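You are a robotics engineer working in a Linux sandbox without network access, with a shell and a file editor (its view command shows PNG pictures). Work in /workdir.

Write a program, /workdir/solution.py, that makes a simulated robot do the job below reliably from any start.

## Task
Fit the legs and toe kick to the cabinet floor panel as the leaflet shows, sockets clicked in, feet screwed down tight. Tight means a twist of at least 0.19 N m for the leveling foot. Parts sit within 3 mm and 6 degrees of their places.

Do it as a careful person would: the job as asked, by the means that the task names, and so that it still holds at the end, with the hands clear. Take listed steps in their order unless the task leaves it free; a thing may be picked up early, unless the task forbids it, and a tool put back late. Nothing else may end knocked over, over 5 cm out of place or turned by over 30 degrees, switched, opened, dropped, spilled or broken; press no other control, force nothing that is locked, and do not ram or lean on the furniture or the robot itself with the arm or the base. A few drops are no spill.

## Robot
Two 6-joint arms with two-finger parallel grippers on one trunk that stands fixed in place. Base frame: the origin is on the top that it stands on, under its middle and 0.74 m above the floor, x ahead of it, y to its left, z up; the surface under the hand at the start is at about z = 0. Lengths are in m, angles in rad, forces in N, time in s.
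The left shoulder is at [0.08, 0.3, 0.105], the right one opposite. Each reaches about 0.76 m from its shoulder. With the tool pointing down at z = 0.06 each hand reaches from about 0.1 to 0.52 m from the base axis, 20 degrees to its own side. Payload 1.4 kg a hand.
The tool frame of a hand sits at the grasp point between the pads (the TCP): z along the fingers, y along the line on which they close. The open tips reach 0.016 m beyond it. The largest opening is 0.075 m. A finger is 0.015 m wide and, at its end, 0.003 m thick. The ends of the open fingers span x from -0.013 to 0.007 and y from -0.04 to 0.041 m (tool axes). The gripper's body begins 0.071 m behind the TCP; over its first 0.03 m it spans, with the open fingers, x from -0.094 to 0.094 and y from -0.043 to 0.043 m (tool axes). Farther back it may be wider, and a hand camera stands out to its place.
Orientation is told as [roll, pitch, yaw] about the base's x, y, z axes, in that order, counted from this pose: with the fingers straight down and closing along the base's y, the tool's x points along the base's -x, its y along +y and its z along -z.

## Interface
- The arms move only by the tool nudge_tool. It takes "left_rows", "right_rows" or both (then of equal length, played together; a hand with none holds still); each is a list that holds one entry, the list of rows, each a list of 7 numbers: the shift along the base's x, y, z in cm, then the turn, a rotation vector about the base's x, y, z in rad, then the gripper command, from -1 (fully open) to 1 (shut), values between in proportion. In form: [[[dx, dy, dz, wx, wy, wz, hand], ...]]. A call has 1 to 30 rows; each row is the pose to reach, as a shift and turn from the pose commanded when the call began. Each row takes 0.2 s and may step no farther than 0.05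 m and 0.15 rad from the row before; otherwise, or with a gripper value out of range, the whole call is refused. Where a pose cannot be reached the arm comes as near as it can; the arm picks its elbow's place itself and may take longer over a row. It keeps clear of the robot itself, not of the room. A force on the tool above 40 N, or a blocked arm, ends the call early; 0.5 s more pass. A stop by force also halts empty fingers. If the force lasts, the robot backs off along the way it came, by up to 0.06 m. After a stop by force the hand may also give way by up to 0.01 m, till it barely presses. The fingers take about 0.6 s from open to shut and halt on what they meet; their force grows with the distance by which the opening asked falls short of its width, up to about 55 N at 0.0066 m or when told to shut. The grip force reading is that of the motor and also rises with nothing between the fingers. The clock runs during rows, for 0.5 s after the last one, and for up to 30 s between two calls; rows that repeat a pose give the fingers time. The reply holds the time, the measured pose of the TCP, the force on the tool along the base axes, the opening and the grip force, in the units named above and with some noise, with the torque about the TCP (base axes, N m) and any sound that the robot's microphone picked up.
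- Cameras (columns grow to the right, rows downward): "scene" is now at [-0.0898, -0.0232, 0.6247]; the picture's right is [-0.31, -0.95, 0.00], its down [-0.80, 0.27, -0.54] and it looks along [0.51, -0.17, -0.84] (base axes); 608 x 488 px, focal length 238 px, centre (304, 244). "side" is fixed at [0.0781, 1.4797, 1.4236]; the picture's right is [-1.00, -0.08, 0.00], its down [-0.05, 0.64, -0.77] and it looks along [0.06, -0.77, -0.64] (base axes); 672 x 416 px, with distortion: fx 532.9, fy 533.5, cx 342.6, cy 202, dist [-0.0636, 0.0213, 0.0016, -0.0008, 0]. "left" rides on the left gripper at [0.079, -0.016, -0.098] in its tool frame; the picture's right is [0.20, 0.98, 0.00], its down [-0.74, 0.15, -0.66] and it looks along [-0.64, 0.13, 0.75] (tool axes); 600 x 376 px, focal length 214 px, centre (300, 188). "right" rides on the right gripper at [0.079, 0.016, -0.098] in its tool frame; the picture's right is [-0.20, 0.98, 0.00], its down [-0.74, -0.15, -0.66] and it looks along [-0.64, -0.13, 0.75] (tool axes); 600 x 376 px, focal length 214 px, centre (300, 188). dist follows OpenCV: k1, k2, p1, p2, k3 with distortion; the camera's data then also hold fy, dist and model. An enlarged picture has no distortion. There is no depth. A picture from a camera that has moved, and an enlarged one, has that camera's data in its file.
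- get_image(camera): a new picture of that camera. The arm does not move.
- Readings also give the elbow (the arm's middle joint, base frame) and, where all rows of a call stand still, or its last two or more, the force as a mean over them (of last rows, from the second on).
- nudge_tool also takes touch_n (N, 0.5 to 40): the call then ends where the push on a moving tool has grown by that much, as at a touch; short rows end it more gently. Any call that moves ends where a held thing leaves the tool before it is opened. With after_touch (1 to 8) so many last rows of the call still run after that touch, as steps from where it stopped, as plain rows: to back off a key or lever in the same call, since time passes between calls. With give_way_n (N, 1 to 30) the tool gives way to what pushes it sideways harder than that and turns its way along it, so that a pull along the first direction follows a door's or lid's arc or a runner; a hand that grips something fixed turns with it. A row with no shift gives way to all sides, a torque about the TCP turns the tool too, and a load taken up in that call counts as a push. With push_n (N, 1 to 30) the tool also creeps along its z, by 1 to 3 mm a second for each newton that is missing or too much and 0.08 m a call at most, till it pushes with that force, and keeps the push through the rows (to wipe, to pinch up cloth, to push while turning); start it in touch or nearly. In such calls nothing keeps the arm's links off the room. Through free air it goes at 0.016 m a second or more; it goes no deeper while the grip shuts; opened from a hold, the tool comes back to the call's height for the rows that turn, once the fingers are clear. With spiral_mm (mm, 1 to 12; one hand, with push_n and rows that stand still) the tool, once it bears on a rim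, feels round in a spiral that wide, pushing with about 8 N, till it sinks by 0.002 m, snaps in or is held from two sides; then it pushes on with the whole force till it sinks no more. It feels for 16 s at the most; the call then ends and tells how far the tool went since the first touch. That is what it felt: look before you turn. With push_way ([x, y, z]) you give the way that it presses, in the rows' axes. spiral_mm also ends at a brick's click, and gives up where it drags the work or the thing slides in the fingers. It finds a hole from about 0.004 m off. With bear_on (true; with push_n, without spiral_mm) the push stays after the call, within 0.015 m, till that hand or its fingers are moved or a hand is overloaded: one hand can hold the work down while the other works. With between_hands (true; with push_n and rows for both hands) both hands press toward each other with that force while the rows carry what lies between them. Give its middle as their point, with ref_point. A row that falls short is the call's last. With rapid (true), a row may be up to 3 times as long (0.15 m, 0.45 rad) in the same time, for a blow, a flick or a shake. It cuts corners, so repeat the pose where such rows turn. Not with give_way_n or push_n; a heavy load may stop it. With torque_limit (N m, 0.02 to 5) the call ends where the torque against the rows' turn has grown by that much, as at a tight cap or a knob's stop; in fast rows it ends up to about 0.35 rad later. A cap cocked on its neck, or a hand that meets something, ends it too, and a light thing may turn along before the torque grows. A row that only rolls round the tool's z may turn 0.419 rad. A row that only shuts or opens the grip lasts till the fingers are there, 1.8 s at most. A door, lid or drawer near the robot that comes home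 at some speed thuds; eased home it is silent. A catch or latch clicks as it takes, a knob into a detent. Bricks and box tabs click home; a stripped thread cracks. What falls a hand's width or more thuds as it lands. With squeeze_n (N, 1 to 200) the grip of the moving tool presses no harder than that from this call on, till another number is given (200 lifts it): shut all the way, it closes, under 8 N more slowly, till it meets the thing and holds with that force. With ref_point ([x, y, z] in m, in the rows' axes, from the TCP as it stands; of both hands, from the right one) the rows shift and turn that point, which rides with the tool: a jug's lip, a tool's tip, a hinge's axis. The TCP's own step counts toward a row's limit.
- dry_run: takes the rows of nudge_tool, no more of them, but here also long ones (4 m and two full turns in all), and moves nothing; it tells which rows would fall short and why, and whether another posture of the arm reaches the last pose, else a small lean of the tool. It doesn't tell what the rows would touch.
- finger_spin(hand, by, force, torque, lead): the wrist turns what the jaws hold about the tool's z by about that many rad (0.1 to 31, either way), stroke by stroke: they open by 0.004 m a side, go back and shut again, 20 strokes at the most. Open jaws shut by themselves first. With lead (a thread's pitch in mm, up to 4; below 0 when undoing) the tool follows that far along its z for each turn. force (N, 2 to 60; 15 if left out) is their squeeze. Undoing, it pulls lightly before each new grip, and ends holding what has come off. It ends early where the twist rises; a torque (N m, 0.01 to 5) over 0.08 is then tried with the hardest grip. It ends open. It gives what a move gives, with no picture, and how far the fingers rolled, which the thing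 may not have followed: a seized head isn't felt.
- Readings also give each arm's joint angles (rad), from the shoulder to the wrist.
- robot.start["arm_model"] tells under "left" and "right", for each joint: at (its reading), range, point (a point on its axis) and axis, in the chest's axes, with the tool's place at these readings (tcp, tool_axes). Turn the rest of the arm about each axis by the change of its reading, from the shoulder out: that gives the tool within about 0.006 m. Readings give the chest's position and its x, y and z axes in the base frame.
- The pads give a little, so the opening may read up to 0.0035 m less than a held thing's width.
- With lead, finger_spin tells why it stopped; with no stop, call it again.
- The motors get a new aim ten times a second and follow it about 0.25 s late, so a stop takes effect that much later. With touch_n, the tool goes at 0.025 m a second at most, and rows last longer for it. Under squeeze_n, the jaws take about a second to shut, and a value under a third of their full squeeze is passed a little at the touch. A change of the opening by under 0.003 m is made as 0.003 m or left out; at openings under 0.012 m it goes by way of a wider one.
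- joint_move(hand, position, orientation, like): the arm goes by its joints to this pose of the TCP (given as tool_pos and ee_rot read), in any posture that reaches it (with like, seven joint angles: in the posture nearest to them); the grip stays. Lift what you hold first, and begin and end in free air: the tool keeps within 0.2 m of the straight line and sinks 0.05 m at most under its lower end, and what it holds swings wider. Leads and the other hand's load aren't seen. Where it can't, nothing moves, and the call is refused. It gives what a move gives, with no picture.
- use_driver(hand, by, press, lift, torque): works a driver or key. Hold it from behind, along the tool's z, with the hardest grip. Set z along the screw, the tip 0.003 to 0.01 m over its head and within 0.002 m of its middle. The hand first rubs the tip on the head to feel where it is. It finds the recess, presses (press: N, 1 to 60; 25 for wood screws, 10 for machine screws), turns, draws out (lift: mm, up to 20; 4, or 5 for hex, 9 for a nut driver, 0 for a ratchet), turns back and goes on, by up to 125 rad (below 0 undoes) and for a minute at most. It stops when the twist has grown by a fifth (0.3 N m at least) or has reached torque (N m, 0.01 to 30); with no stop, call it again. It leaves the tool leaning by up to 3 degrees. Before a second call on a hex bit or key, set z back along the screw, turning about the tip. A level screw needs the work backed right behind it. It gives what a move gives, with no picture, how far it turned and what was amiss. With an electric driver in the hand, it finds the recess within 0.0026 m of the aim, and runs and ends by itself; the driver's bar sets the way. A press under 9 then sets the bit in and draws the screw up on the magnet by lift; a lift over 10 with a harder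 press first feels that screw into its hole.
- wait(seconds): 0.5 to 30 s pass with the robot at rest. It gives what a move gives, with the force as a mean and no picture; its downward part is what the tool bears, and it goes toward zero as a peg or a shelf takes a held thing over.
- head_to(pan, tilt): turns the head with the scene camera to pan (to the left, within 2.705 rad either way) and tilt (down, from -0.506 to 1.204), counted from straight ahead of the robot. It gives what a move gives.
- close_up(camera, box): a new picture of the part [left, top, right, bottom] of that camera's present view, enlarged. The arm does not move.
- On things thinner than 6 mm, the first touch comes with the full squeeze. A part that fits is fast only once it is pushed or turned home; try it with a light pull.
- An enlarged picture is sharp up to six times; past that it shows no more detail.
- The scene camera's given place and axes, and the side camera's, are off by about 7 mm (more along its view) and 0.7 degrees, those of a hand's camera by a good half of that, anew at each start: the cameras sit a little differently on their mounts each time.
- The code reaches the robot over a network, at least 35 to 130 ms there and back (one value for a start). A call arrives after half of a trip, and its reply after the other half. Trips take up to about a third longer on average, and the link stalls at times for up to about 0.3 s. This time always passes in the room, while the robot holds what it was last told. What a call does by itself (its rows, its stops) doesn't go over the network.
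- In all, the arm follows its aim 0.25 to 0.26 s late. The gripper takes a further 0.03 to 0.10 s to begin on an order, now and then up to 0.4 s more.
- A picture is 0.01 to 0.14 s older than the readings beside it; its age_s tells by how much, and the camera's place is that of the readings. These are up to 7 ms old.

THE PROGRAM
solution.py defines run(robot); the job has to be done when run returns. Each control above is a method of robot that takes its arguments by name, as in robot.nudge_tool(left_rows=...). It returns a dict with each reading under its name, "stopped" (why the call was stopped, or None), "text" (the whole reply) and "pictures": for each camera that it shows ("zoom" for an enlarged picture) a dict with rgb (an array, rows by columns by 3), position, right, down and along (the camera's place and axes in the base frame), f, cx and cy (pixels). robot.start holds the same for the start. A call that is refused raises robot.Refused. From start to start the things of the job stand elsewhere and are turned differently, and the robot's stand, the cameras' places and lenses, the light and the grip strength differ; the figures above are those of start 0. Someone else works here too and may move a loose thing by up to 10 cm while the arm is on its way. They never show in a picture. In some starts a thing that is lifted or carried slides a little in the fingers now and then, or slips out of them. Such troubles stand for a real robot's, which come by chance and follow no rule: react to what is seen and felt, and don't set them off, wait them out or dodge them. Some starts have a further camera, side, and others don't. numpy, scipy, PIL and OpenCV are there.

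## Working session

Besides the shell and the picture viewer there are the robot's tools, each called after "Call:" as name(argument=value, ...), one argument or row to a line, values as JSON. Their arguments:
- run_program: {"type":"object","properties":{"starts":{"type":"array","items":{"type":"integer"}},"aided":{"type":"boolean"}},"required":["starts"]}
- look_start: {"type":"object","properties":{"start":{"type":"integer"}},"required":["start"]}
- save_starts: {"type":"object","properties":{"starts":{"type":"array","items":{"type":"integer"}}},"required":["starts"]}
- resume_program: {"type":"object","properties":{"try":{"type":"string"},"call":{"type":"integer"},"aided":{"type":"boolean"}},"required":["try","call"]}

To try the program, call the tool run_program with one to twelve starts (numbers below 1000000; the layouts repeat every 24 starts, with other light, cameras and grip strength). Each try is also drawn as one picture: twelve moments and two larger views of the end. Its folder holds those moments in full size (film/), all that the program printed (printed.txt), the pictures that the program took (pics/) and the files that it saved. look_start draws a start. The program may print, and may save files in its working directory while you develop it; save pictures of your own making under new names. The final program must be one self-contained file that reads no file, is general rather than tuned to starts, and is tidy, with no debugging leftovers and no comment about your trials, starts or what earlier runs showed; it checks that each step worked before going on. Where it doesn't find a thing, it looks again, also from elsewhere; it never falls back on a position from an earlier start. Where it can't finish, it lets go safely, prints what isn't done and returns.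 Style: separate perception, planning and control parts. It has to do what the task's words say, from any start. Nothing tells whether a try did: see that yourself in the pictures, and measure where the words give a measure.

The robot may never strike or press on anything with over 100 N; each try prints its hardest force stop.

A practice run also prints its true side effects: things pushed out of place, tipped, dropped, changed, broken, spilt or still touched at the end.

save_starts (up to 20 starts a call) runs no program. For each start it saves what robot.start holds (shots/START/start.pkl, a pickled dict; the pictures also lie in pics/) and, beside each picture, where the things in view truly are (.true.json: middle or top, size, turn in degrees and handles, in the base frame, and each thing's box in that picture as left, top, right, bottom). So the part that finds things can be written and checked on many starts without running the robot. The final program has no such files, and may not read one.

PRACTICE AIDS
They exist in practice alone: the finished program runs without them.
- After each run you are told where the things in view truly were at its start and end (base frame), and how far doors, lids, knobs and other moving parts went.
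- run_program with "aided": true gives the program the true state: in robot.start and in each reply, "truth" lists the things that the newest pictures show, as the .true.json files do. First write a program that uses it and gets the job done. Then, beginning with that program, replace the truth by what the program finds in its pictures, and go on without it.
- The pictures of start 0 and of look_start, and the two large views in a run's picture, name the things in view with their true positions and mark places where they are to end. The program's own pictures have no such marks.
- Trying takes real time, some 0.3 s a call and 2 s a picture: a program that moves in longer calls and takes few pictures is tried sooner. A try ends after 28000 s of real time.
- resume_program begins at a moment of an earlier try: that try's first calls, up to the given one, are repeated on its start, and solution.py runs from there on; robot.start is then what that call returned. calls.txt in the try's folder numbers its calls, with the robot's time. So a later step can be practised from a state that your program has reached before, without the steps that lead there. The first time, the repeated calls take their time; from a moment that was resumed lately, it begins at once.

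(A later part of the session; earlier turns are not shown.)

View /workdir/pics/a.png

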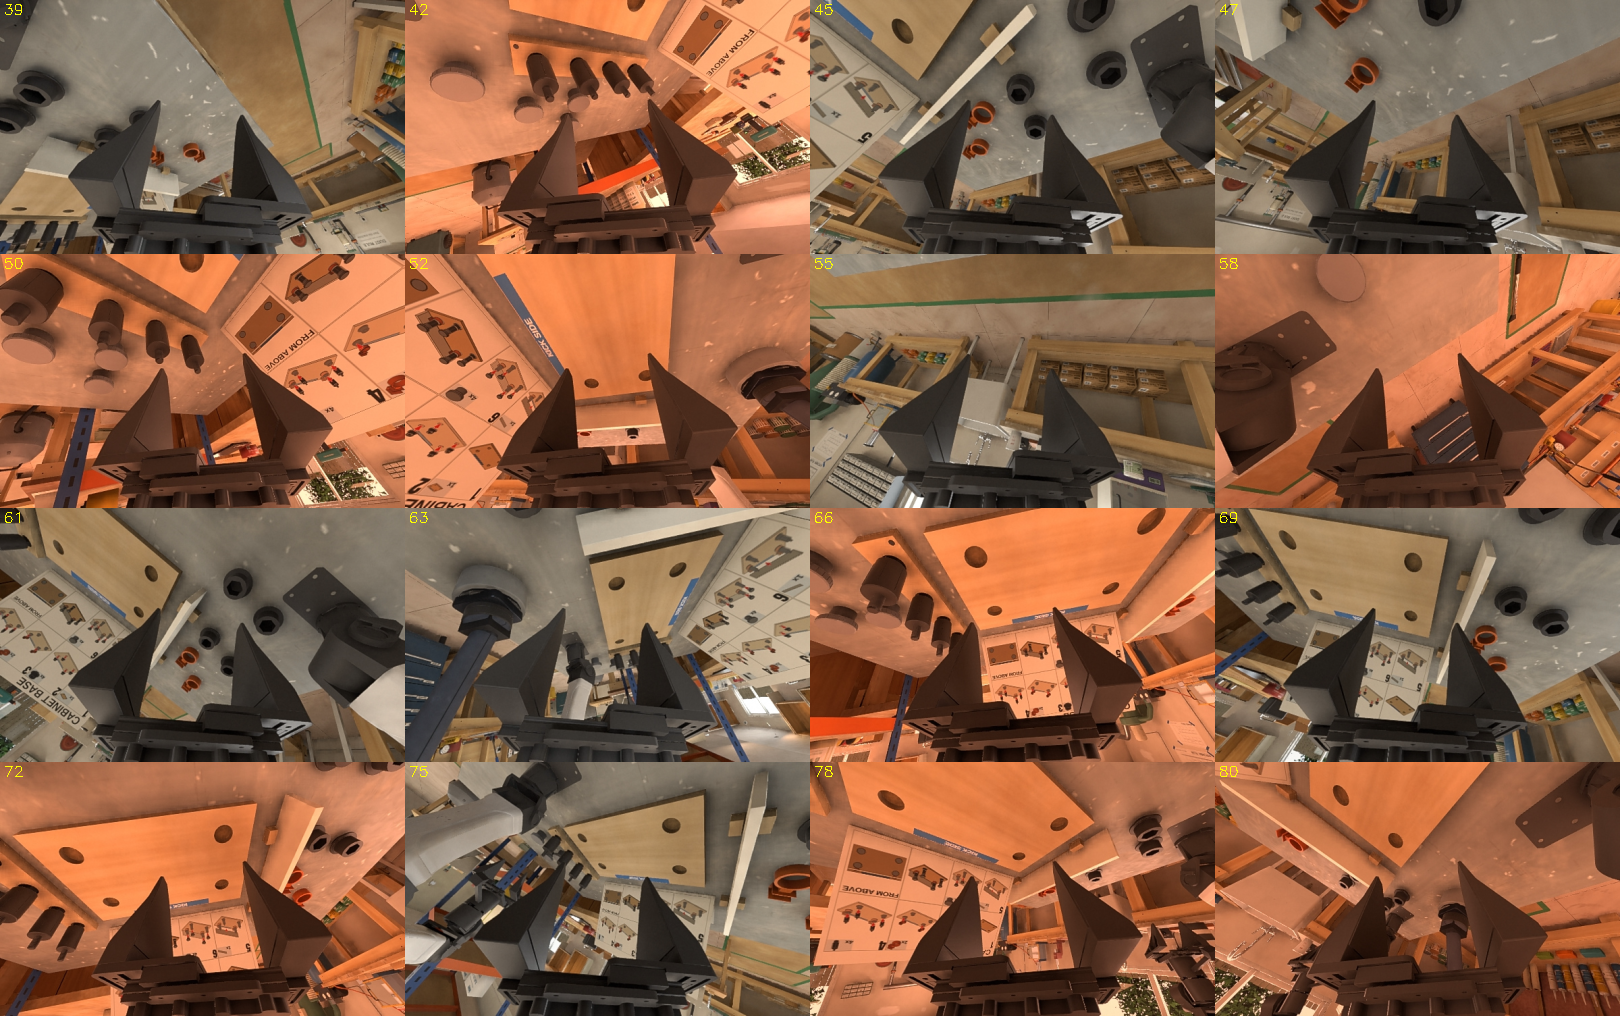

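```bash
cd /workdir; ls; wc -l src/*.py; cat src/40_vision.py
```

```text
build.sh
dev
mont.py
pics
runs
shots
show.sh
solution.py
src
src_bak_0
src_bak_1
src_bak_2
src_bak_3
start0
tab.py
   225 src/10_geometry.py
   157 src/20_parts.py
    79 src/30_kinematics.py
   273 src/40_vision.py
   201 src/50_filter.py
   316 src/55_scene.py
   176 src/60_planning.py
   211 src/65_grips.py
   169 src/70_control.py
   170 src/75_joints.py
   408 src/80_job.py
  2385 total


# ======================================================================================
# Perception: edge models in single pictures.  Poses here are in the camera's frame.
# ======================================================================================

class Picture:
    def __init__(self, rgb, focal, centre):
        self.rgb, self.focal, self.centre = rgb, focal, np.asarray(centre, float)
        self.size = np.array(rgb.shape[1::-1])
        self.smooth = cv2.GaussianBlur(rgb.astype(np.float32), (0, 0), 0.8)
        self.light = cv2.GaussianBlur(self.smooth.mean(axis=2), (0, 0), 3) + 20
        self.noise, self.fields = None, {}
        self.fields[0] = self.thin_edges()

    @classmethod
    def of(cls, data):
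        return cls(data["rgb"], data["f"], (data["cx"] - 0.5, data["cy"] - 0.5))

    def thin_edges(self):
        """Per pixel: the doubled-angle direction of the edge there, with a length that saturates at 1."""
        dx, dy = (cv2.Sobel(self.smooth, cv2.CV_32F, *order, scale=0.125) for order in ((1, 0), (0, 1)))
        xx, yy, xy = (dx * dx).mean(axis=2), (dy * dy).mean(axis=2), (dx * dy).mean(axis=2)
        slope, doubled = np.sqrt(xx + yy), np.arctan2(2 * xy, xx - yy)
        contrast = slope / self.light
        self.noise = max(0.008, 2.2 * np.percentile(contrast, 35))
        across = np.dstack([np.cos(doubled / 2), np.sin(doubled / 2)])
        grid = np.dstack(np.meshgrid(*map(np.arange, self.size)))
        crest = (slope >= self.sample(slope, grid + across)) & (slope > self.sample(slope, grid - across))
        weight = crest * contrast ** 4 / (contrast ** 4 + self.noise ** 4)
        return np.dstack([weight * np.cos(doubled), weight * np.sin(doubled)]).astype(np.float32)

    def field(self, blur):
        if blur not in self.fields:
            self.fields[blur] = cv2.GaussianBlur(self.fields[0], (0, 0), blur) * np.float32(2.5 * blur)
        return self.fields[blur]

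    @staticmethod
    def sample(image, pixels, border=cv2.BORDER_REPLICATE):
        pixels = np.clip(pixels, -1e3, 1e4).astype(np.float32)
        return cv2.remap(image, pixels[..., 0], pixels[..., 1], cv2.INTER_LINEAR, borderMode=border)

    def pixels(self, points):
        return points[..., :2] / np.maximum(points[..., 2:], 1e-3) * self.focal + self.centre

    def rays(self, pixels):
        return np.c_[(np.asarray(pixels, float) - self.centre) / self.focal, np.ones(len(pixels))]

    def shows(self, points, border=4):
        pixels = self.pixels(points)
        return (points[..., 2] > 0.03) & np.all((pixels > border) & (pixels < self.size - 1 - border), axis=-1)

    def trace(self, frames, edges):
        """Where edge samples fall in the picture, and their directions there."""
        points = apply(frames, edges[:, :3])
        tangents = edges[:, 3:] @ np.swapaxes(frames[..., :3, :3], -1, -2)
        along = tangents[..., :2] * points[..., 2:] - points[..., :2] * tangents[..., 2:]
        return points, self.pixels(points), along / (length(along)[..., None] + 1e-12)

    def agreement(self, frames, edges, blur):
        """For each of a stack of poses and each sample: 1 on an edge that runs its way, 0 on none."""
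        _, pixels, along = self.trace(frames, edges)
        field = self.sample(self.field(blur), pixels, cv2.BORDER_CONSTANT)
        a, b = along[..., 0], along[..., 1]
        return np.clip(field[..., 0] * (b * b - a * a) - field[..., 1] * 2 * a * b, -0.5, 1.0)

    def crossings(self, pixels, along, reach):
        """Signed distances to the edges that cross each sample's normal; infinite where there is none."""
        normals = np.c_[along[:, 1], -along[:, 0]]
        steps = np.arange(-reach - 2, reach + 3)
        line = pixels[:, None] + steps[:, None] * normals[:, None]
        profile = np.mean([self.sample(self.smooth, line + k * along[:, None]) for k in range(-2, 3)], axis=0)
        slope = np.sqrt(np.mean((profile[:, 2:] - profile[:, :-2]) ** 2, axis=2)) / 2
        before, here, after = slope[:, :-2], slope[:, 1:-1], slope[:, 2:]
        least = np.maximum(0.7 * self.noise * self.sample(self.light, pixels[:, None]), 0.25 * here.max(axis=1)[:, None])
        offsets = steps[2:-2] + 0.5 * (before - after) / np.minimum(before - 2 * here + after, -1e-9)
        return normals, np.where((here >= before) & (here > after) & (here > least), offsets, np.inf)

    def blue_only(self):
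        red, green, blue = np.moveaxis(self.smooth, 2, 0)
        blueness = np.clip(((blue - red) / (blue + red + 20) - 0.08) / 0.12, 0, 1) * (blue > green)
        closed = cv2.morphologyEx(blueness.astype(np.float32), cv2.MORPH_CLOSE, np.ones((7, 7)))
        return Picture(np.dstack([200 * closed] * 3).astype(np.uint8), self.focal, self.centre)

    def colours_at(self, points):
        return self.sample(self.smooth, self.pixels(points)[None])[0]

    def orange_at(self, points):
        red, green, _ = self.colours_at(points).T
        return (red - green) / (red + green + 10)

    def straight_lines(self, shortest):
        crests = (length(self.fields[0]) > 0.6).astype(np.uint8)
        lines = cv2.HoughLinesP(crests, 1, 0.5 * DEG, shortest // 2, minLineLength=shortest, maxLineGap=3)
        lines = np.zeros((0, 2, 2)) if lines is None else lines.reshape(-1, 2, 2).astype(float)
        return lines[np.argsort(-length(lines[:, 0] - lines[:, 1]))]


class Match:
    """A fitted pose, the information that the picture gives about it, and how well the edges agree."""

    def __init__(self, frame, information, pull, quality, count, surprise):
        self.frame, self.information, self.pull = frame, information, pull
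        self.quality, self.count, self.surprise = quality, count, surprise

    @property
    def merit(self):
        return self.quality - 0.002 * self.surprise


class EdgeFit:
    """Fits one shape to one picture.  Blockers are (shape, pose, margin) of what may stand in front of it."""

    def __init__(self, picture, shape, blockers=()):
        self.picture, self.shape, self.blockers = picture, shape, blockers

    def unblocked(self, points):
        seen = self.picture.shows(points)
        for shape, frame, margin in self.blockers:
            if not seen.any():
                break
            middle = apply(frame, shape.middle)[0]
            if length(np.cross(points[seen], middle) / length(points[seen])[:, None]).min() < shape.radius + margin:
                back = inverse(frame)
                seen[seen] = ~shape.hides(back[:3, 3], apply(back, points[seen]), margin)
        return seen

    def edges(self, frame, most=260):
        edges = self.shape.edges_from(inverse(frame)[:3, 3])
        edges = edges[self.unblocked(apply(frame, edges[:, :3]))]
        return edges[np.linspace(0, len(edges) - 1, min(most, len(edges))).astype(int)]

    def quality(self, frame, blur=1.0):
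        edges = self.edges(frame)
        return (self.picture.agreement(frame[None], edges, blur).mean(), len(edges)) if len(edges) else (0.0, 0)

    def gradients(self, frame, points, normals):
        """How far each sample moves along its normal, in pixels, per unit step of the pose."""
        sideways = np.c_[normals, -(normals * points[:, :2]).sum(axis=1) / points[:, 2]]
        sideways *= self.picture.focal / points[:, 2:]
        return np.c_[sideways, np.cross(points - frame[:3, 3], sideways)]

    def search(self, guess, spread, keep=4):
        """Promising poses within the prior, by sampling it ever more finely."""
        edges = self.edges(guess, 120)
        points, _, along = self.picture.trace(guess, edges)
        gradients = self.gradients(guess, points, np.c_[along[:, 1], -along[:, 0]])
        blur = np.sqrt(np.mean(np.sum(gradients @ spread * gradients, axis=1)))
        if blur < 1.0:
            return [guess]
        random, root, width = np.random.default_rng(0), np.linalg.cholesky(spread), 1.2
        parents, count = np.zeros((1, 6)), int(np.clip(150 * blur, 400, 2500))
        while True:
            draws = parents[np.arange(count) % len(parents)]
            draws[len(parents):] += width * random.normal(size=(count - len(parents), 6))
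            level = float(np.clip(np.round(0.3 * blur * width), 1, 8))
            scores = self.picture.agreement(nudged(guess, draws @ root.T), edges, level).mean(axis=1)
            parents = draws[np.argsort(0.002 * np.sum(draws ** 2, axis=1) - scores)[:count // 16]]
            width *= 0.55
            if blur * width < 0.6:
                break
        chosen = []
        for step in parents @ root.T:
            if len(chosen) < keep and all(np.abs(gradients @ (step - other)).mean() > 1.5 for other in chosen):
                chosen.append(step)
        return [nudged(guess, step) for step in chosen]

    def refine(self, frame, guess, spread):
        prior = np.linalg.inv(spread)
        for reach in (5, 3, 2):
            edges = self.edges(frame)
            if len(edges) < 12:
                return None
            points, pixels, along = self.picture.trace(frame, edges)
            normals, offsets = self.picture.crossings(pixels, along, reach)
            gradients = self.gradients(frame, points, normals)
            noise = (0.4 ** 2 + (0.15 * MM * self.picture.focal / points[:, 2]) ** 2) * max(1.0, len(edges) / 40)
            away, step = difference(frame, guess), np.zeros(6)
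            for _ in range(4):
                errors = offsets - (gradients @ step)[:, None]
                errors = errors[np.arange(len(edges)), np.abs(errors).argmin(axis=1)]
                weights = 1 / (1 + (errors / (0.45 * reach)) ** 2) ** 2 / noise
                errors = np.where(np.isfinite(errors), errors, 0)
                information, pull = (gradients.T * weights) @ gradients, gradients.T @ (weights * errors)
                change = np.linalg.solve(information + prior, pull - prior @ (away + step))
                step += change
            frame = nudged(frame, step)
        away = difference(frame, guess)
        return Match(frame, information, pull - information @ change, *self.quality(frame), away @ prior @ away)

    def best(self, guess, spread):
        if len(self.edges(guess)) < 12:
            return None
        spread = spread + variances([0.02 * MM] * 3, [0.01 * DEG] * 3)
        matches = [self.refine(start, guess, spread) for start in [guess] + self.search(guess, spread)]
        return max(filter(None, matches), key=lambda match: match.merit, default=None)

    def best_spin(self, frame, period):
        """The turn about the pose's own axis at which the edges agree best, if it stands out."""
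        turns = np.arange(-period / 2, period / 2, 3 * DEG)
        scores = np.array([self.quality(frame @ spin(turn), 1.5)[0] for turn in turns])
        return turns[scores.argmax()] if scores.max() - np.median(scores) > 0.035 else None

    def slot_spin(self, frame):
        """The turn that puts a clip's slot where the picture is orange outside the ring, if it stands out."""
        slot = np.vstack([solid.edges()[:, :3] for solid in CLIP.shape.solids[2:]])
        slot += 0.15 * (slot.mean(axis=0) - slot)
        least = 0.68 * np.median(self.picture.orange_at(apply(frame, ring(0.0225, 0.022))))
        turns, back, scores = np.arange(-180, 180, 4) * DEG, inverse(frame), []
        for points in apply(frame @ spin(turns), slot):
            telling = self.unblocked(points) & ~CLIP.probe.hides(back[:3, 3], apply(back, 2 * points), 1 * MM)
            scores.append(np.mean(telling * np.where(self.picture.orange_at(points) > least, 1, -1)))
        best = np.argmax(scores)
        rival = np.max(scores, where=abs(wrapped(turns - turns[best])) > 50 * DEG, initial=0)
        self.scores = np.round([scores[best], rival], 2)  #DEV
        return turns[best] if scores[best] > 0.15 + rival else None


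def on_plane(picture, camera, pixels, height):
    """Where the sight lines through the pixels meet a level plane; camera is its pose in the room."""
    rays = picture.rays(pixels) @ camera[:3, :3].T
    return camera[:3, 3] + rays * ((height - camera[2, 3]) / np.minimum(rays[:, 2:], -1e-3))


def scan_patches(fit, camera, rests, centres, size):
    """Poses in the room, best first, at which the shape may lie in one of its resting poses on square patches."""
    view, found = inverse(camera), []
    offsets = np.arange(-size / 2, size / 2, 2.5 * MM)
    grid = pose(position=np.array(list(itertools.product(offsets, offsets, [0.0]))))
    for centre, rest in itertools.product(centres, rests):
        middle = shift(*centre) @ rest
        edges = fit.shape.edges_from((inverse(middle) @ camera)[:3, 3])
        edges = edges[::1 + len(edges) // 70]
        scores = fit.picture.agreement(view @ grid @ middle, edges, 1.5).mean(axis=1)
        if scores.max() > 0.25:
            found.append((scores.max(), grid[scores.argmax()] @ middle))
    return [frame for _, frame in sorted(found, key=lambda item: -item[0])]


def scan_lines(fit, camera, rails, inside):
    """Poses in the room, best first, that lay a long level edge of the shape on a straight line in the picture.

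    A rail is a resting pose that puts such an edge along the y axis, with that edge's height.
    """
    view, found = inverse(camera), []
    slides = pose(position=np.outer(np.arange(-0.2, 0.2, 4 * MM), Y))
    for line, (rest, height) in itertools.product(fit.picture.straight_lines(36)[:70], rails):
        ends = on_plane(fit.picture, camera, line, height)
        run, middle = ends[1] - ends[0], ends.mean(axis=0)
        if not inside(middle) or length(run) > 0.45:
            continue
        for sense in (-1, 1):
            rail = shift(*middle[:2]) @ spin(np.arctan2(-sense * run[0], sense * run[1]))
            edges = fit.shape.edges_from((inverse(rail @ rest) @ camera)[:3, 3])[::2]
            if len(edges):
                frames = rail @ slides @ rest
                scores = fit.picture.agreement(view @ frames, edges, 2.0).mean(axis=1)
                found.append((scores.max(), frames[scores.argmax()]))
    return [frame for _, frame in sorted(found, key=lambda item: -item[0])]


def scan_label(blue, camera):
    """Poses in the room at which the panel may lie, going by its blue label, which the lettering may cut in two."""
    count, regions = cv2.connectedComponents((blue.rgb[..., 0] > 100).astype(np.uint8))
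    pieces = [on_plane(blue, camera, np.argwhere(regions == region)[:, ::-1], PANEL_TOP) for region in range(1, count)]
    pieces = [piece[:, :2] for piece in pieces if len(piece) > 40 and length(piece).max() < 0.8]
    found = []
    for pair in itertools.combinations_with_replacement(pieces, 2):
        middle, sides, angle = cv2.minAreaRect((np.vstack(pair) / MM).astype(np.float32))
        if 130 < max(sides) < 300 and 8 < min(sides) < 50:
            across = angle * DEG + (np.pi / 2 if sides[0] > sides[1] else 0)
            found += [shift(*np.multiply(middle, MM)) @ spin(across + turn) @ shift(-0.109) for turn in (0, np.pi)]
    return found
```

```bash
cd /workdir; cat src/55_scene.py
```

```text
# ======================================================================================
# Perception: the scene, and what one picture tells about it
# ======================================================================================

CELL = 0.04
CELLS = np.array(list(itertools.product(np.arange(-0.1, 0.66, CELL), np.arange(-0.7, 0.71, CELL), [0.0])))
FIT_FLOOR = variances([0.15 * MM] * 3, [0.12 * DEG] * 3)


def lying(sideways, turn):
    """The spread of a pose that rests on a level surface."""
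    return variances(sideways, sideways, 0.3 * MM, 0.2 * DEG, 0.2 * DEG, turn)


class Scene:
    def __init__(self, start):
        self.estimate = Filter()
        self.arms = {hand: ArmModel(hand, start, self.estimate) for hand in HANDS}
        self.things = [Thing(kind, self.estimate) for kind in KINDS for _ in range(kind.count)]
        self.panel, self.board, self.leaflet = self.things[:3]
        self.calibrated, self.empty_stands, self.hunches, self.glimpses = False, [], [], {}
        self.viewpoints, self.refusals = ({hand: [] for hand in HANDS} for _ in range(2))
        self.random, self.whim = np.random.default_rng(0), 0.0

    def all(self, kind):
        return [thing for thing in self.things if thing.kind is kind]

    def known(self):
        return [thing for thing in self.things if thing.known]

    def missing(self):
        return [thing for thing in self.things if thing.pose.value is None]

    def loose(self, kind):
        return [thing for thing in self.all(kind) if thing.known and not thing.fitted]

    def likely_cells(self):
        """What is missing most likely lies where it was last seen, where there was a hunch, or near its fellows."""
        kinds = {thing.kind for thing in self.missing()}
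        leads = [(thing.last_seen, 0.11, 10) for thing in self.missing() if thing.last_seen is not None]
        leads += [(place, 0.04, 10) for kind, place, _ in self.hunches if kind in kinds and self.is_vacant(place, kind)]
        leads += [(thing.frame[:3, 3], 0.18, 4) for kind in kinds for thing in self.loose(kind)]
        bumps = [weight * np.exp(-(length(CELLS - place) / width) ** 2) for place, width, weight in leads]
        return 1 + np.max(bumps + [np.zeros(len(CELLS))], axis=0)

    def floor(self, point, kind):
        """The height at which a part of this kind rests there."""
        if self.panel.known and PANEL.shape.distance(apply(inverse(self.panel.frame), point))[0] < 1 * MM:
            return PANEL_TOP
        return FIXTURE_FLOOR if kind in STANDS else 0.0

    def bodies(self, but=()):
        """The shape and pose of everything on the table that is known."""
        stands = [(STANDS[thing.kind], thing.frame) for thing in self.known() if thing.in_stand] + self.empty_stands
        return [(thing.shape, thing.frame) for thing in self.known() if thing not in but] + stands

    def blockers(self, arm, camera, but=None):
        """What may stand in a hand camera's sight: shapes, their poses in the camera's frame, and margins."""
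        tool, view = inverse(arm.mount.value), inverse(camera)
        fingers = [(FINGERS[side], tool @ shift(y=side * arm.opening / 2), 1.5 * MM) for side in FINGERS]
        margins = {PANEL.shape: -0.5 * MM, STANDS[POST]: -6 * MM, STANDS[BOARD]: -4 * MM}
        bodies = [(shape, view @ frame, margins.get(shape, 1 * MM)) for shape, frame in self.bodies([but])]
        return [(PALM, tool, 2 * MM)] + fingers + bodies

    def cells_in_sight(self, arm, camera, picture):
        """For each cell of the table, how much of a part on it would show, if it is near and steeply seen."""
        near = (length(CELLS - camera[:3, 3]) < 0.5) & (length(CELLS[:, :2] - camera[:2, 3]) < 1.7 * camera[2, 3])
        points = (CELLS[near, None] + np.vstack([ring(0.025, 0.02, 4), 0.04 * Z])).reshape(-1, 3)
        share = np.zeros(len(CELLS))
        shown = EdgeFit(picture, None, self.blockers(arm, camera)).unblocked(apply(inverse(camera), points))
        share[near] = shown.reshape(-1, 5).mean(axis=1)
        return share

    def is_free(self, point, room, kind):
        """Whether there is this much room round a point, but for the stands that this kind of part may be in."""
        bodies = [(shape, frame) for shape, frame in self.bodies() if shape is not STANDS.get(kind)]
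        return all(shape.distance(apply(inverse(frame), point))[0] > room for shape, frame in bodies)

    def is_vacant(self, place, kind):
        """Whether a small part can stand there, as far as is known."""
        return self.is_free(place + 0.028 * Z, 0.011, kind)


class View:
    """One picture from a hand's camera."""

    def __init__(self, scene, hand, data):
        self.scene, self.arm, self.picture = scene, scene.arms[hand], Picture.of(data)
        self.arm.read(self.arm.chain.backward(camera_pose(data) @ inverse(self.arm.read_mount)))

    @property
    def camera(self):
        return self.arm.frame @ self.arm.mount.value

    def fit(self, shape, thing=None, picture=None):
        return EdgeFit(picture or self.picture, shape, self.scene.blockers(self.arm, self.camera, thing))

    def predict(self, thing):
        return self.arm.camera().inverse() @ thing.belief()

    def prior(self, thing):
        belief = self.predict(thing)
        return belief.frame, self.scene.estimate.spread_of(belief)

    def accept(self, thing, match):
        """Takes a match into the filter; a distant or poor one counts for less."""
        thing.misses, thing.sightings = 0, thing.sightings + 1
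        doubt = max(1, length(match.frame[:3, 3]) / 0.22) * (20 if thing.kind is LEAFLET else 1 if match.quality > 0.5 else 4)
        self.scene.estimate.correct(lambda: self.predict(thing), match, doubt ** 2 * FIT_FLOOR)

    def calibrate_mount(self):
        """The fingers show in every picture, and so tell how the camera sits on the hand."""
        eye = self.arm.read_mount[:3, 3]

        def predict():
            return self.arm.mount.belief().inverse() @ Belief(shift(*eye))

        fit = EdgeFit(self.picture, finger_edges(self.arm.opening, eye))
        match = fit.best(predict().frame, self.scene.estimate.spread_of(predict()))
        note("mount", self.arm.hand, match and match.quality)  #DEV
        if match and match.quality > 0.45:
            self.scene.estimate.correct(predict, match, variances([0.5 * MM] * 3, [0.2 * DEG] * 3))

    def track(self, thing, leeway=1.0):
        """Refits a known thing, which may have moved by so many times its leeway.

        Returns whether it was seen, or None if the picture can't tell.
        """
        frame, spread = self.prior(thing)
        fit, small = self.fit(thing.shape, thing), thing.shape.radius < 0.1
        size = self.picture.focal * thing.shape.radius / length(apply(frame, thing.shape.middle)[0])
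        shown = len(fit.edges(frame, most=10 ** 4))
        share = shown / max(1, len(thing.shape.edges_from(inverse(frame)[:3, 3])))
        if size < 15 or shown < 25 or share < (0.4 if small else 0.1):
            return None
        match = fit.best(frame, spread)
        seen = bool(match and match.quality > (0.36 if small else 0.5) and match.surprise < 30)
        if leeway and (not seen or match.quality < 0.6):
            slope, extra = self.predict(thing).slope[:, thing.pose.span], leeway ** 2 * thing.leeway()
            other = fit.best(frame, spread + slope @ extra @ slope.T)
            if other and other.count > 45 and other.quality > max(0.48 if small else 0.58, seen and match.quality + 0.09):
                note("   MOVED", thing.kind.name, match and round(match.quality, 2), 1e3 * difference(self.camera @ other.frame, thing.frame))  #DEV
                thing.loosen(extra)
                match, seen = other, True
        note_fit("track", self, thing, match, seen)  #DEV
        if seen:
            self.accept(thing, match)
        elif share > (0.7 if small else 0.3) and size > 22:
            thing.misses += 1
        return seen

    def track_all(self, subject=None):
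        """Refits the panel, the small parts and the subject, from near to far.  Other fitted parts stay put."""
        eye = self.camera[:3, 3]
        things = [thing for thing in self.scene.known() if thing is subject or thing.kind not in (LEAFLET, BOARD)]
        things.sort(key=lambda thing: (thing.kind is not PANEL, length(thing.frame[:3, 3] - eye)))
        return {thing: self.track(thing, leeway=float(thing is subject or not thing.fitted)) for thing in things}

    def find_spin(self, thing):
        """Finds how a part is turned about its own axis, once its place is known."""
        frame, fit = self.predict(thing).frame, self.fit(thing.kind.shape, thing)
        turn = fit.slot_spin(frame) if thing.kind is CLIP else fit.best_spin(frame, thing.kind.period)
        note("spin", thing.kind.name, turn and round(turn / DEG), getattr(fit, "scores", ""))  #DEV
        if turn is not None and (abs(turn) > 7 * DEG or not thing.spin_known):
            thing.pose.value, thing.spin_known = thing.pose.value @ spin(turn), True
            axis = np.r_[0, 0, 0, thing.pose.value[:3, 2]]
            thing.loosen(np.outer(axis, axis) * (5 * DEG) ** 2)
            self.track(thing)

    def try_pose(self, thing, frame, spread):
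        thing.put(None, frame, spread)
        match = self.fit(thing.shape, thing).best(*self.prior(thing))
        thing.put(None, None, 0 * spread)
        return match

    def adopt(self, thing, frame, spread, match):
        thing.put(None, frame, spread)
        thing.in_stand = thing.kind in STANDS and abs(frame[2, 3] - FIXTURE_FLOOR) < 2 * MM
        self.accept(thing, match)
        note_fit("FOUND", self, thing, match, True)  #DEV

    def find_panel(self):
        panel, blue, spread = self.scene.panel, self.picture.blue_only(), lying(0.02, 6 * DEG)
        tries = []
        for frame in scan_label(blue, self.camera):
            panel.put(None, frame, spread)
            guess, prior = self.prior(panel)
            rough = self.fit(PANEL.probe, panel, blue).best(guess, prior)
            if rough and rough.quality > 0.3:
                narrowed = np.linalg.inv(np.linalg.inv(prior) + 0.05 * rough.information)
                match = self.fit(PANEL.shape, panel).best(rough.frame, narrowed)
                tries += [(match, frame)] if match else []
                note_fit("try", self, panel, match, None)  #DEV
            panel.put(None, None, 0 * spread)
        match, frame = max(tries, key=lambda item: item[0].quality, default=(None, None))
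        if match and match.quality > 0.55 and match.count > 150:
            self.adopt(panel, frame, spread, match)

    def is_paper(self, match):
        """Whether a mostly colourless sheet shows where the leaflet was matched."""
        across, up = np.meshgrid(np.linspace(-0.19, 0.19, 14), np.linspace(0.06, 0.9, 10))
        points = apply(match.frame, np.outer(across, Y) + np.outer(up, SHEET_RISE))
        points = points[self.fit(LEAFLET.shape).unblocked(points)]
        if len(points) < 20:
            return False
        colours = self.picture.colours_at(points)
        return np.mean(np.ptp(colours, axis=1) < 0.3 * (colours.max(axis=1) + 10)) > 0.65

    def bears_out(self, kind, match, within):
        """Notes a match as a hunch, and returns whether a picture from elsewhere gave the same one."""
        place, eye = (self.camera @ match.frame)[:3, 3], self.camera[:3, 3]
        self.scene.hunches.append((kind, place, eye))
        return any(kind is sort and length(place - there) < within and length(eye - seen_from) > 0.05
                   for sort, there, seen_from in self.scene.hunches)

    def find_long(self, thing, rails, least_count, least_quality):
        """Looks for a big thing along the picture's straight lines.

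        Unless one of its ends shows, that is only a glimpse.  Other edges may mimic it, so it is mostly seen twice.
        """
        def inside(point):
            return 0 < point[0] < 0.7 and abs(point[1]) < 0.7 and self.scene.is_free(point, 0.01, thing.kind)

        def plausible(frame):
            faces_robot = thing.kind is BOARD or frame[:2, 0] @ frame[:2, 3] > 0.6 * length(frame[:2, 3])
            spine = thing.shape.middle * (1, 0, 0.2) + np.outer(np.linspace(-0.17, 0.17, 7), Y)
            return faces_robot and all(self.scene.is_free(point, 0.005, thing.kind) for point in apply(frame, spine))

        def convinces(match):
            good = match and match.count >= least_count and match.quality > least_quality
            return good and length(match.frame[:3, 3]) < 0.5 and (thing.kind is BOARD or self.is_paper(match))

        fit, tries = self.fit(thing.shape), []
        for frame in itertools.islice(filter(plausible, scan_lines(fit, self.camera, rails, inside)[:40]), 6):
            spread = variances(0.015, 0.015, 0.5 * MM, 0.3 * DEG, 0.3 * DEG, 2.5 * DEG)
            spread[3:, 3:] += np.outer(frame[:3, 1], frame[:3, 1]) * (0.1 * lean(frame)) ** 2
            match = self.try_pose(thing, frame, spread)
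            note_fit("try", self, thing, match, None, frame)  #DEV
            if convinces(match):
                self.scene.glimpses[thing] = self.camera @ match.frame
                edges = fit.edges(match.frame)
                ends = edges[abs(edges[:, 4]) < 0.5]
                if len(ends) >= 12 and self.picture.agreement(match.frame[None], ends, 1.0).mean() > 0.55:
                    tries.append((match, frame, spread))
        match, frame, spread = max(tries, key=lambda item: item[0].quality, default=(None, None, None))
        clear = match and thing.kind is BOARD and match.quality > 0.75 and length(match.frame[:3, 3]) < 0.45
        if match and self.bears_out(thing.kind, match, 0.025) or clear:
            self.adopt(thing, frame, spread, match)

    def colour_fits(self, kind, frame):
        """Clips are orange, feet are grey, and sockets and posts are black."""
        radius, height = {SOCKET: (0.018, SOCKET_HEIGHT), CLIP: (0.0225, 0.022), POST: (0.012, POST_SHOULDER),
                          FOOT: (0.015, FOOT_HEIGHT)}[kind]
        red, green, blue = colour = np.median(self.picture.colours_at(apply(frame, ring(radius, height, 16))), axis=0)
        around = np.median(self.picture.colours_at(apply(frame, ring(0.05, 0, 24))), axis=0)
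        orange, darkness = (red - green) / (red + green + 10), colour.mean() / (around.mean() + 1)
        self.colour = np.round([orange, darkness, (red - blue) / (red + blue + 10)], 2)  #DEV
        return orange > 0.17 if kind is CLIP else orange < 0.17 and (darkness > 0.55 if kind is FOOT else darkness < 1.5)

    def find_small(self, cells):
        spread, tries = lying(6 * MM, 0.5 * DEG), []
        for kind in (SOCKET, CLIP, POST, FOOT):
            blank = next((thing for thing in self.scene.missing() if thing.kind is kind), None)
            if blank is None:
                continue
            centres = [cell + self.scene.floor(cell, kind) * Z for cell in cells]
            frames = scan_patches(self.fit(kind.probe), self.camera, [pose()], centres, CELL)
            frames = [shift(*frame[:2, 3], self.scene.floor(frame[:3, 3] * (1, 1, 0), kind)) for frame in frames]
            frames = [frame for frame in frames if self.scene.is_vacant(frame[:3, 3], kind)]
            for frame in apart(frames, 0.012)[:8]:
                match = self.try_pose(blank, frame, spread)
                if match and match.count > 44 and match.quality > 0.43 and self.colour_fits(kind, match.frame):
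                    tries.append((match, frame, kind))
                note_fit("try", self, blank, match, getattr(self, "colour", None), frame)  #DEV
        for match, frame, kind in sorted(tries, key=lambda item: -item[0].quality):
            blank = next((thing for thing in self.scene.missing() if thing.kind is kind), None)
            if blank is None or not self.scene.is_vacant((self.camera @ match.frame)[:3, 3], kind):
                continue
            clear = match.quality > 0.53 and match.count > 50 and length(match.frame[:3, 3]) < 0.43
            if self.bears_out(kind, match, 8 * MM) or clear:
                self.adopt(blank, frame, spread, match)
                if kind is CLIP:
                    self.find_spin(blank)

    def find_missing(self):
        """Looks for all that is not known yet, and returns which cells were searched."""
        scene = self.scene
        if not scene.panel.known:
            self.find_panel()
        in_sight = scene.cells_in_sight(self.arm, self.camera, self.picture)
        if not scene.calibrated:
            return in_sight > 0.9
        if not scene.board.known:
            tilts = [0.0] if scene.board.last_seen is None else [0.0, BOARD_PLAY, -BOARD_PLAY]
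            self.find_long(scene.board, [board_rail(tilt) for tilt in tilts], 130, 0.62)
        if scene.panel.known and not scene.leaflet.known:
            self.find_long(scene.leaflet, [(pose(), 0.002)], 70, 0.68)
        self.find_small(CELLS[in_sight > 0.3])
        return scene.cells_in_sight(self.arm, self.camera, self.picture) > 0.9


def board_rail(tilt):
    """The board in its stands, tipped so far and with an upper edge over the y axis; and that edge's height."""
    rest = pose(rot(tilt * Y), (FIXTURE_FLOOR + abs(np.sin(tilt)) * BOARD_THICKNESS / 2) * Z)
    edge = apply(rest, BOARD_HEIGHT * Z - BOARD_THICKNESS / 2 * X)[0]
    return shift(-edge[0]) @ rest, edge[2]


def apart(frames, distance):
    kept = []
    for frame in frames:
        if all(length(frame[:3, 3] - other[:3, 3]) > distance for other in kept):
            kept.append(frame)
    return kept
```

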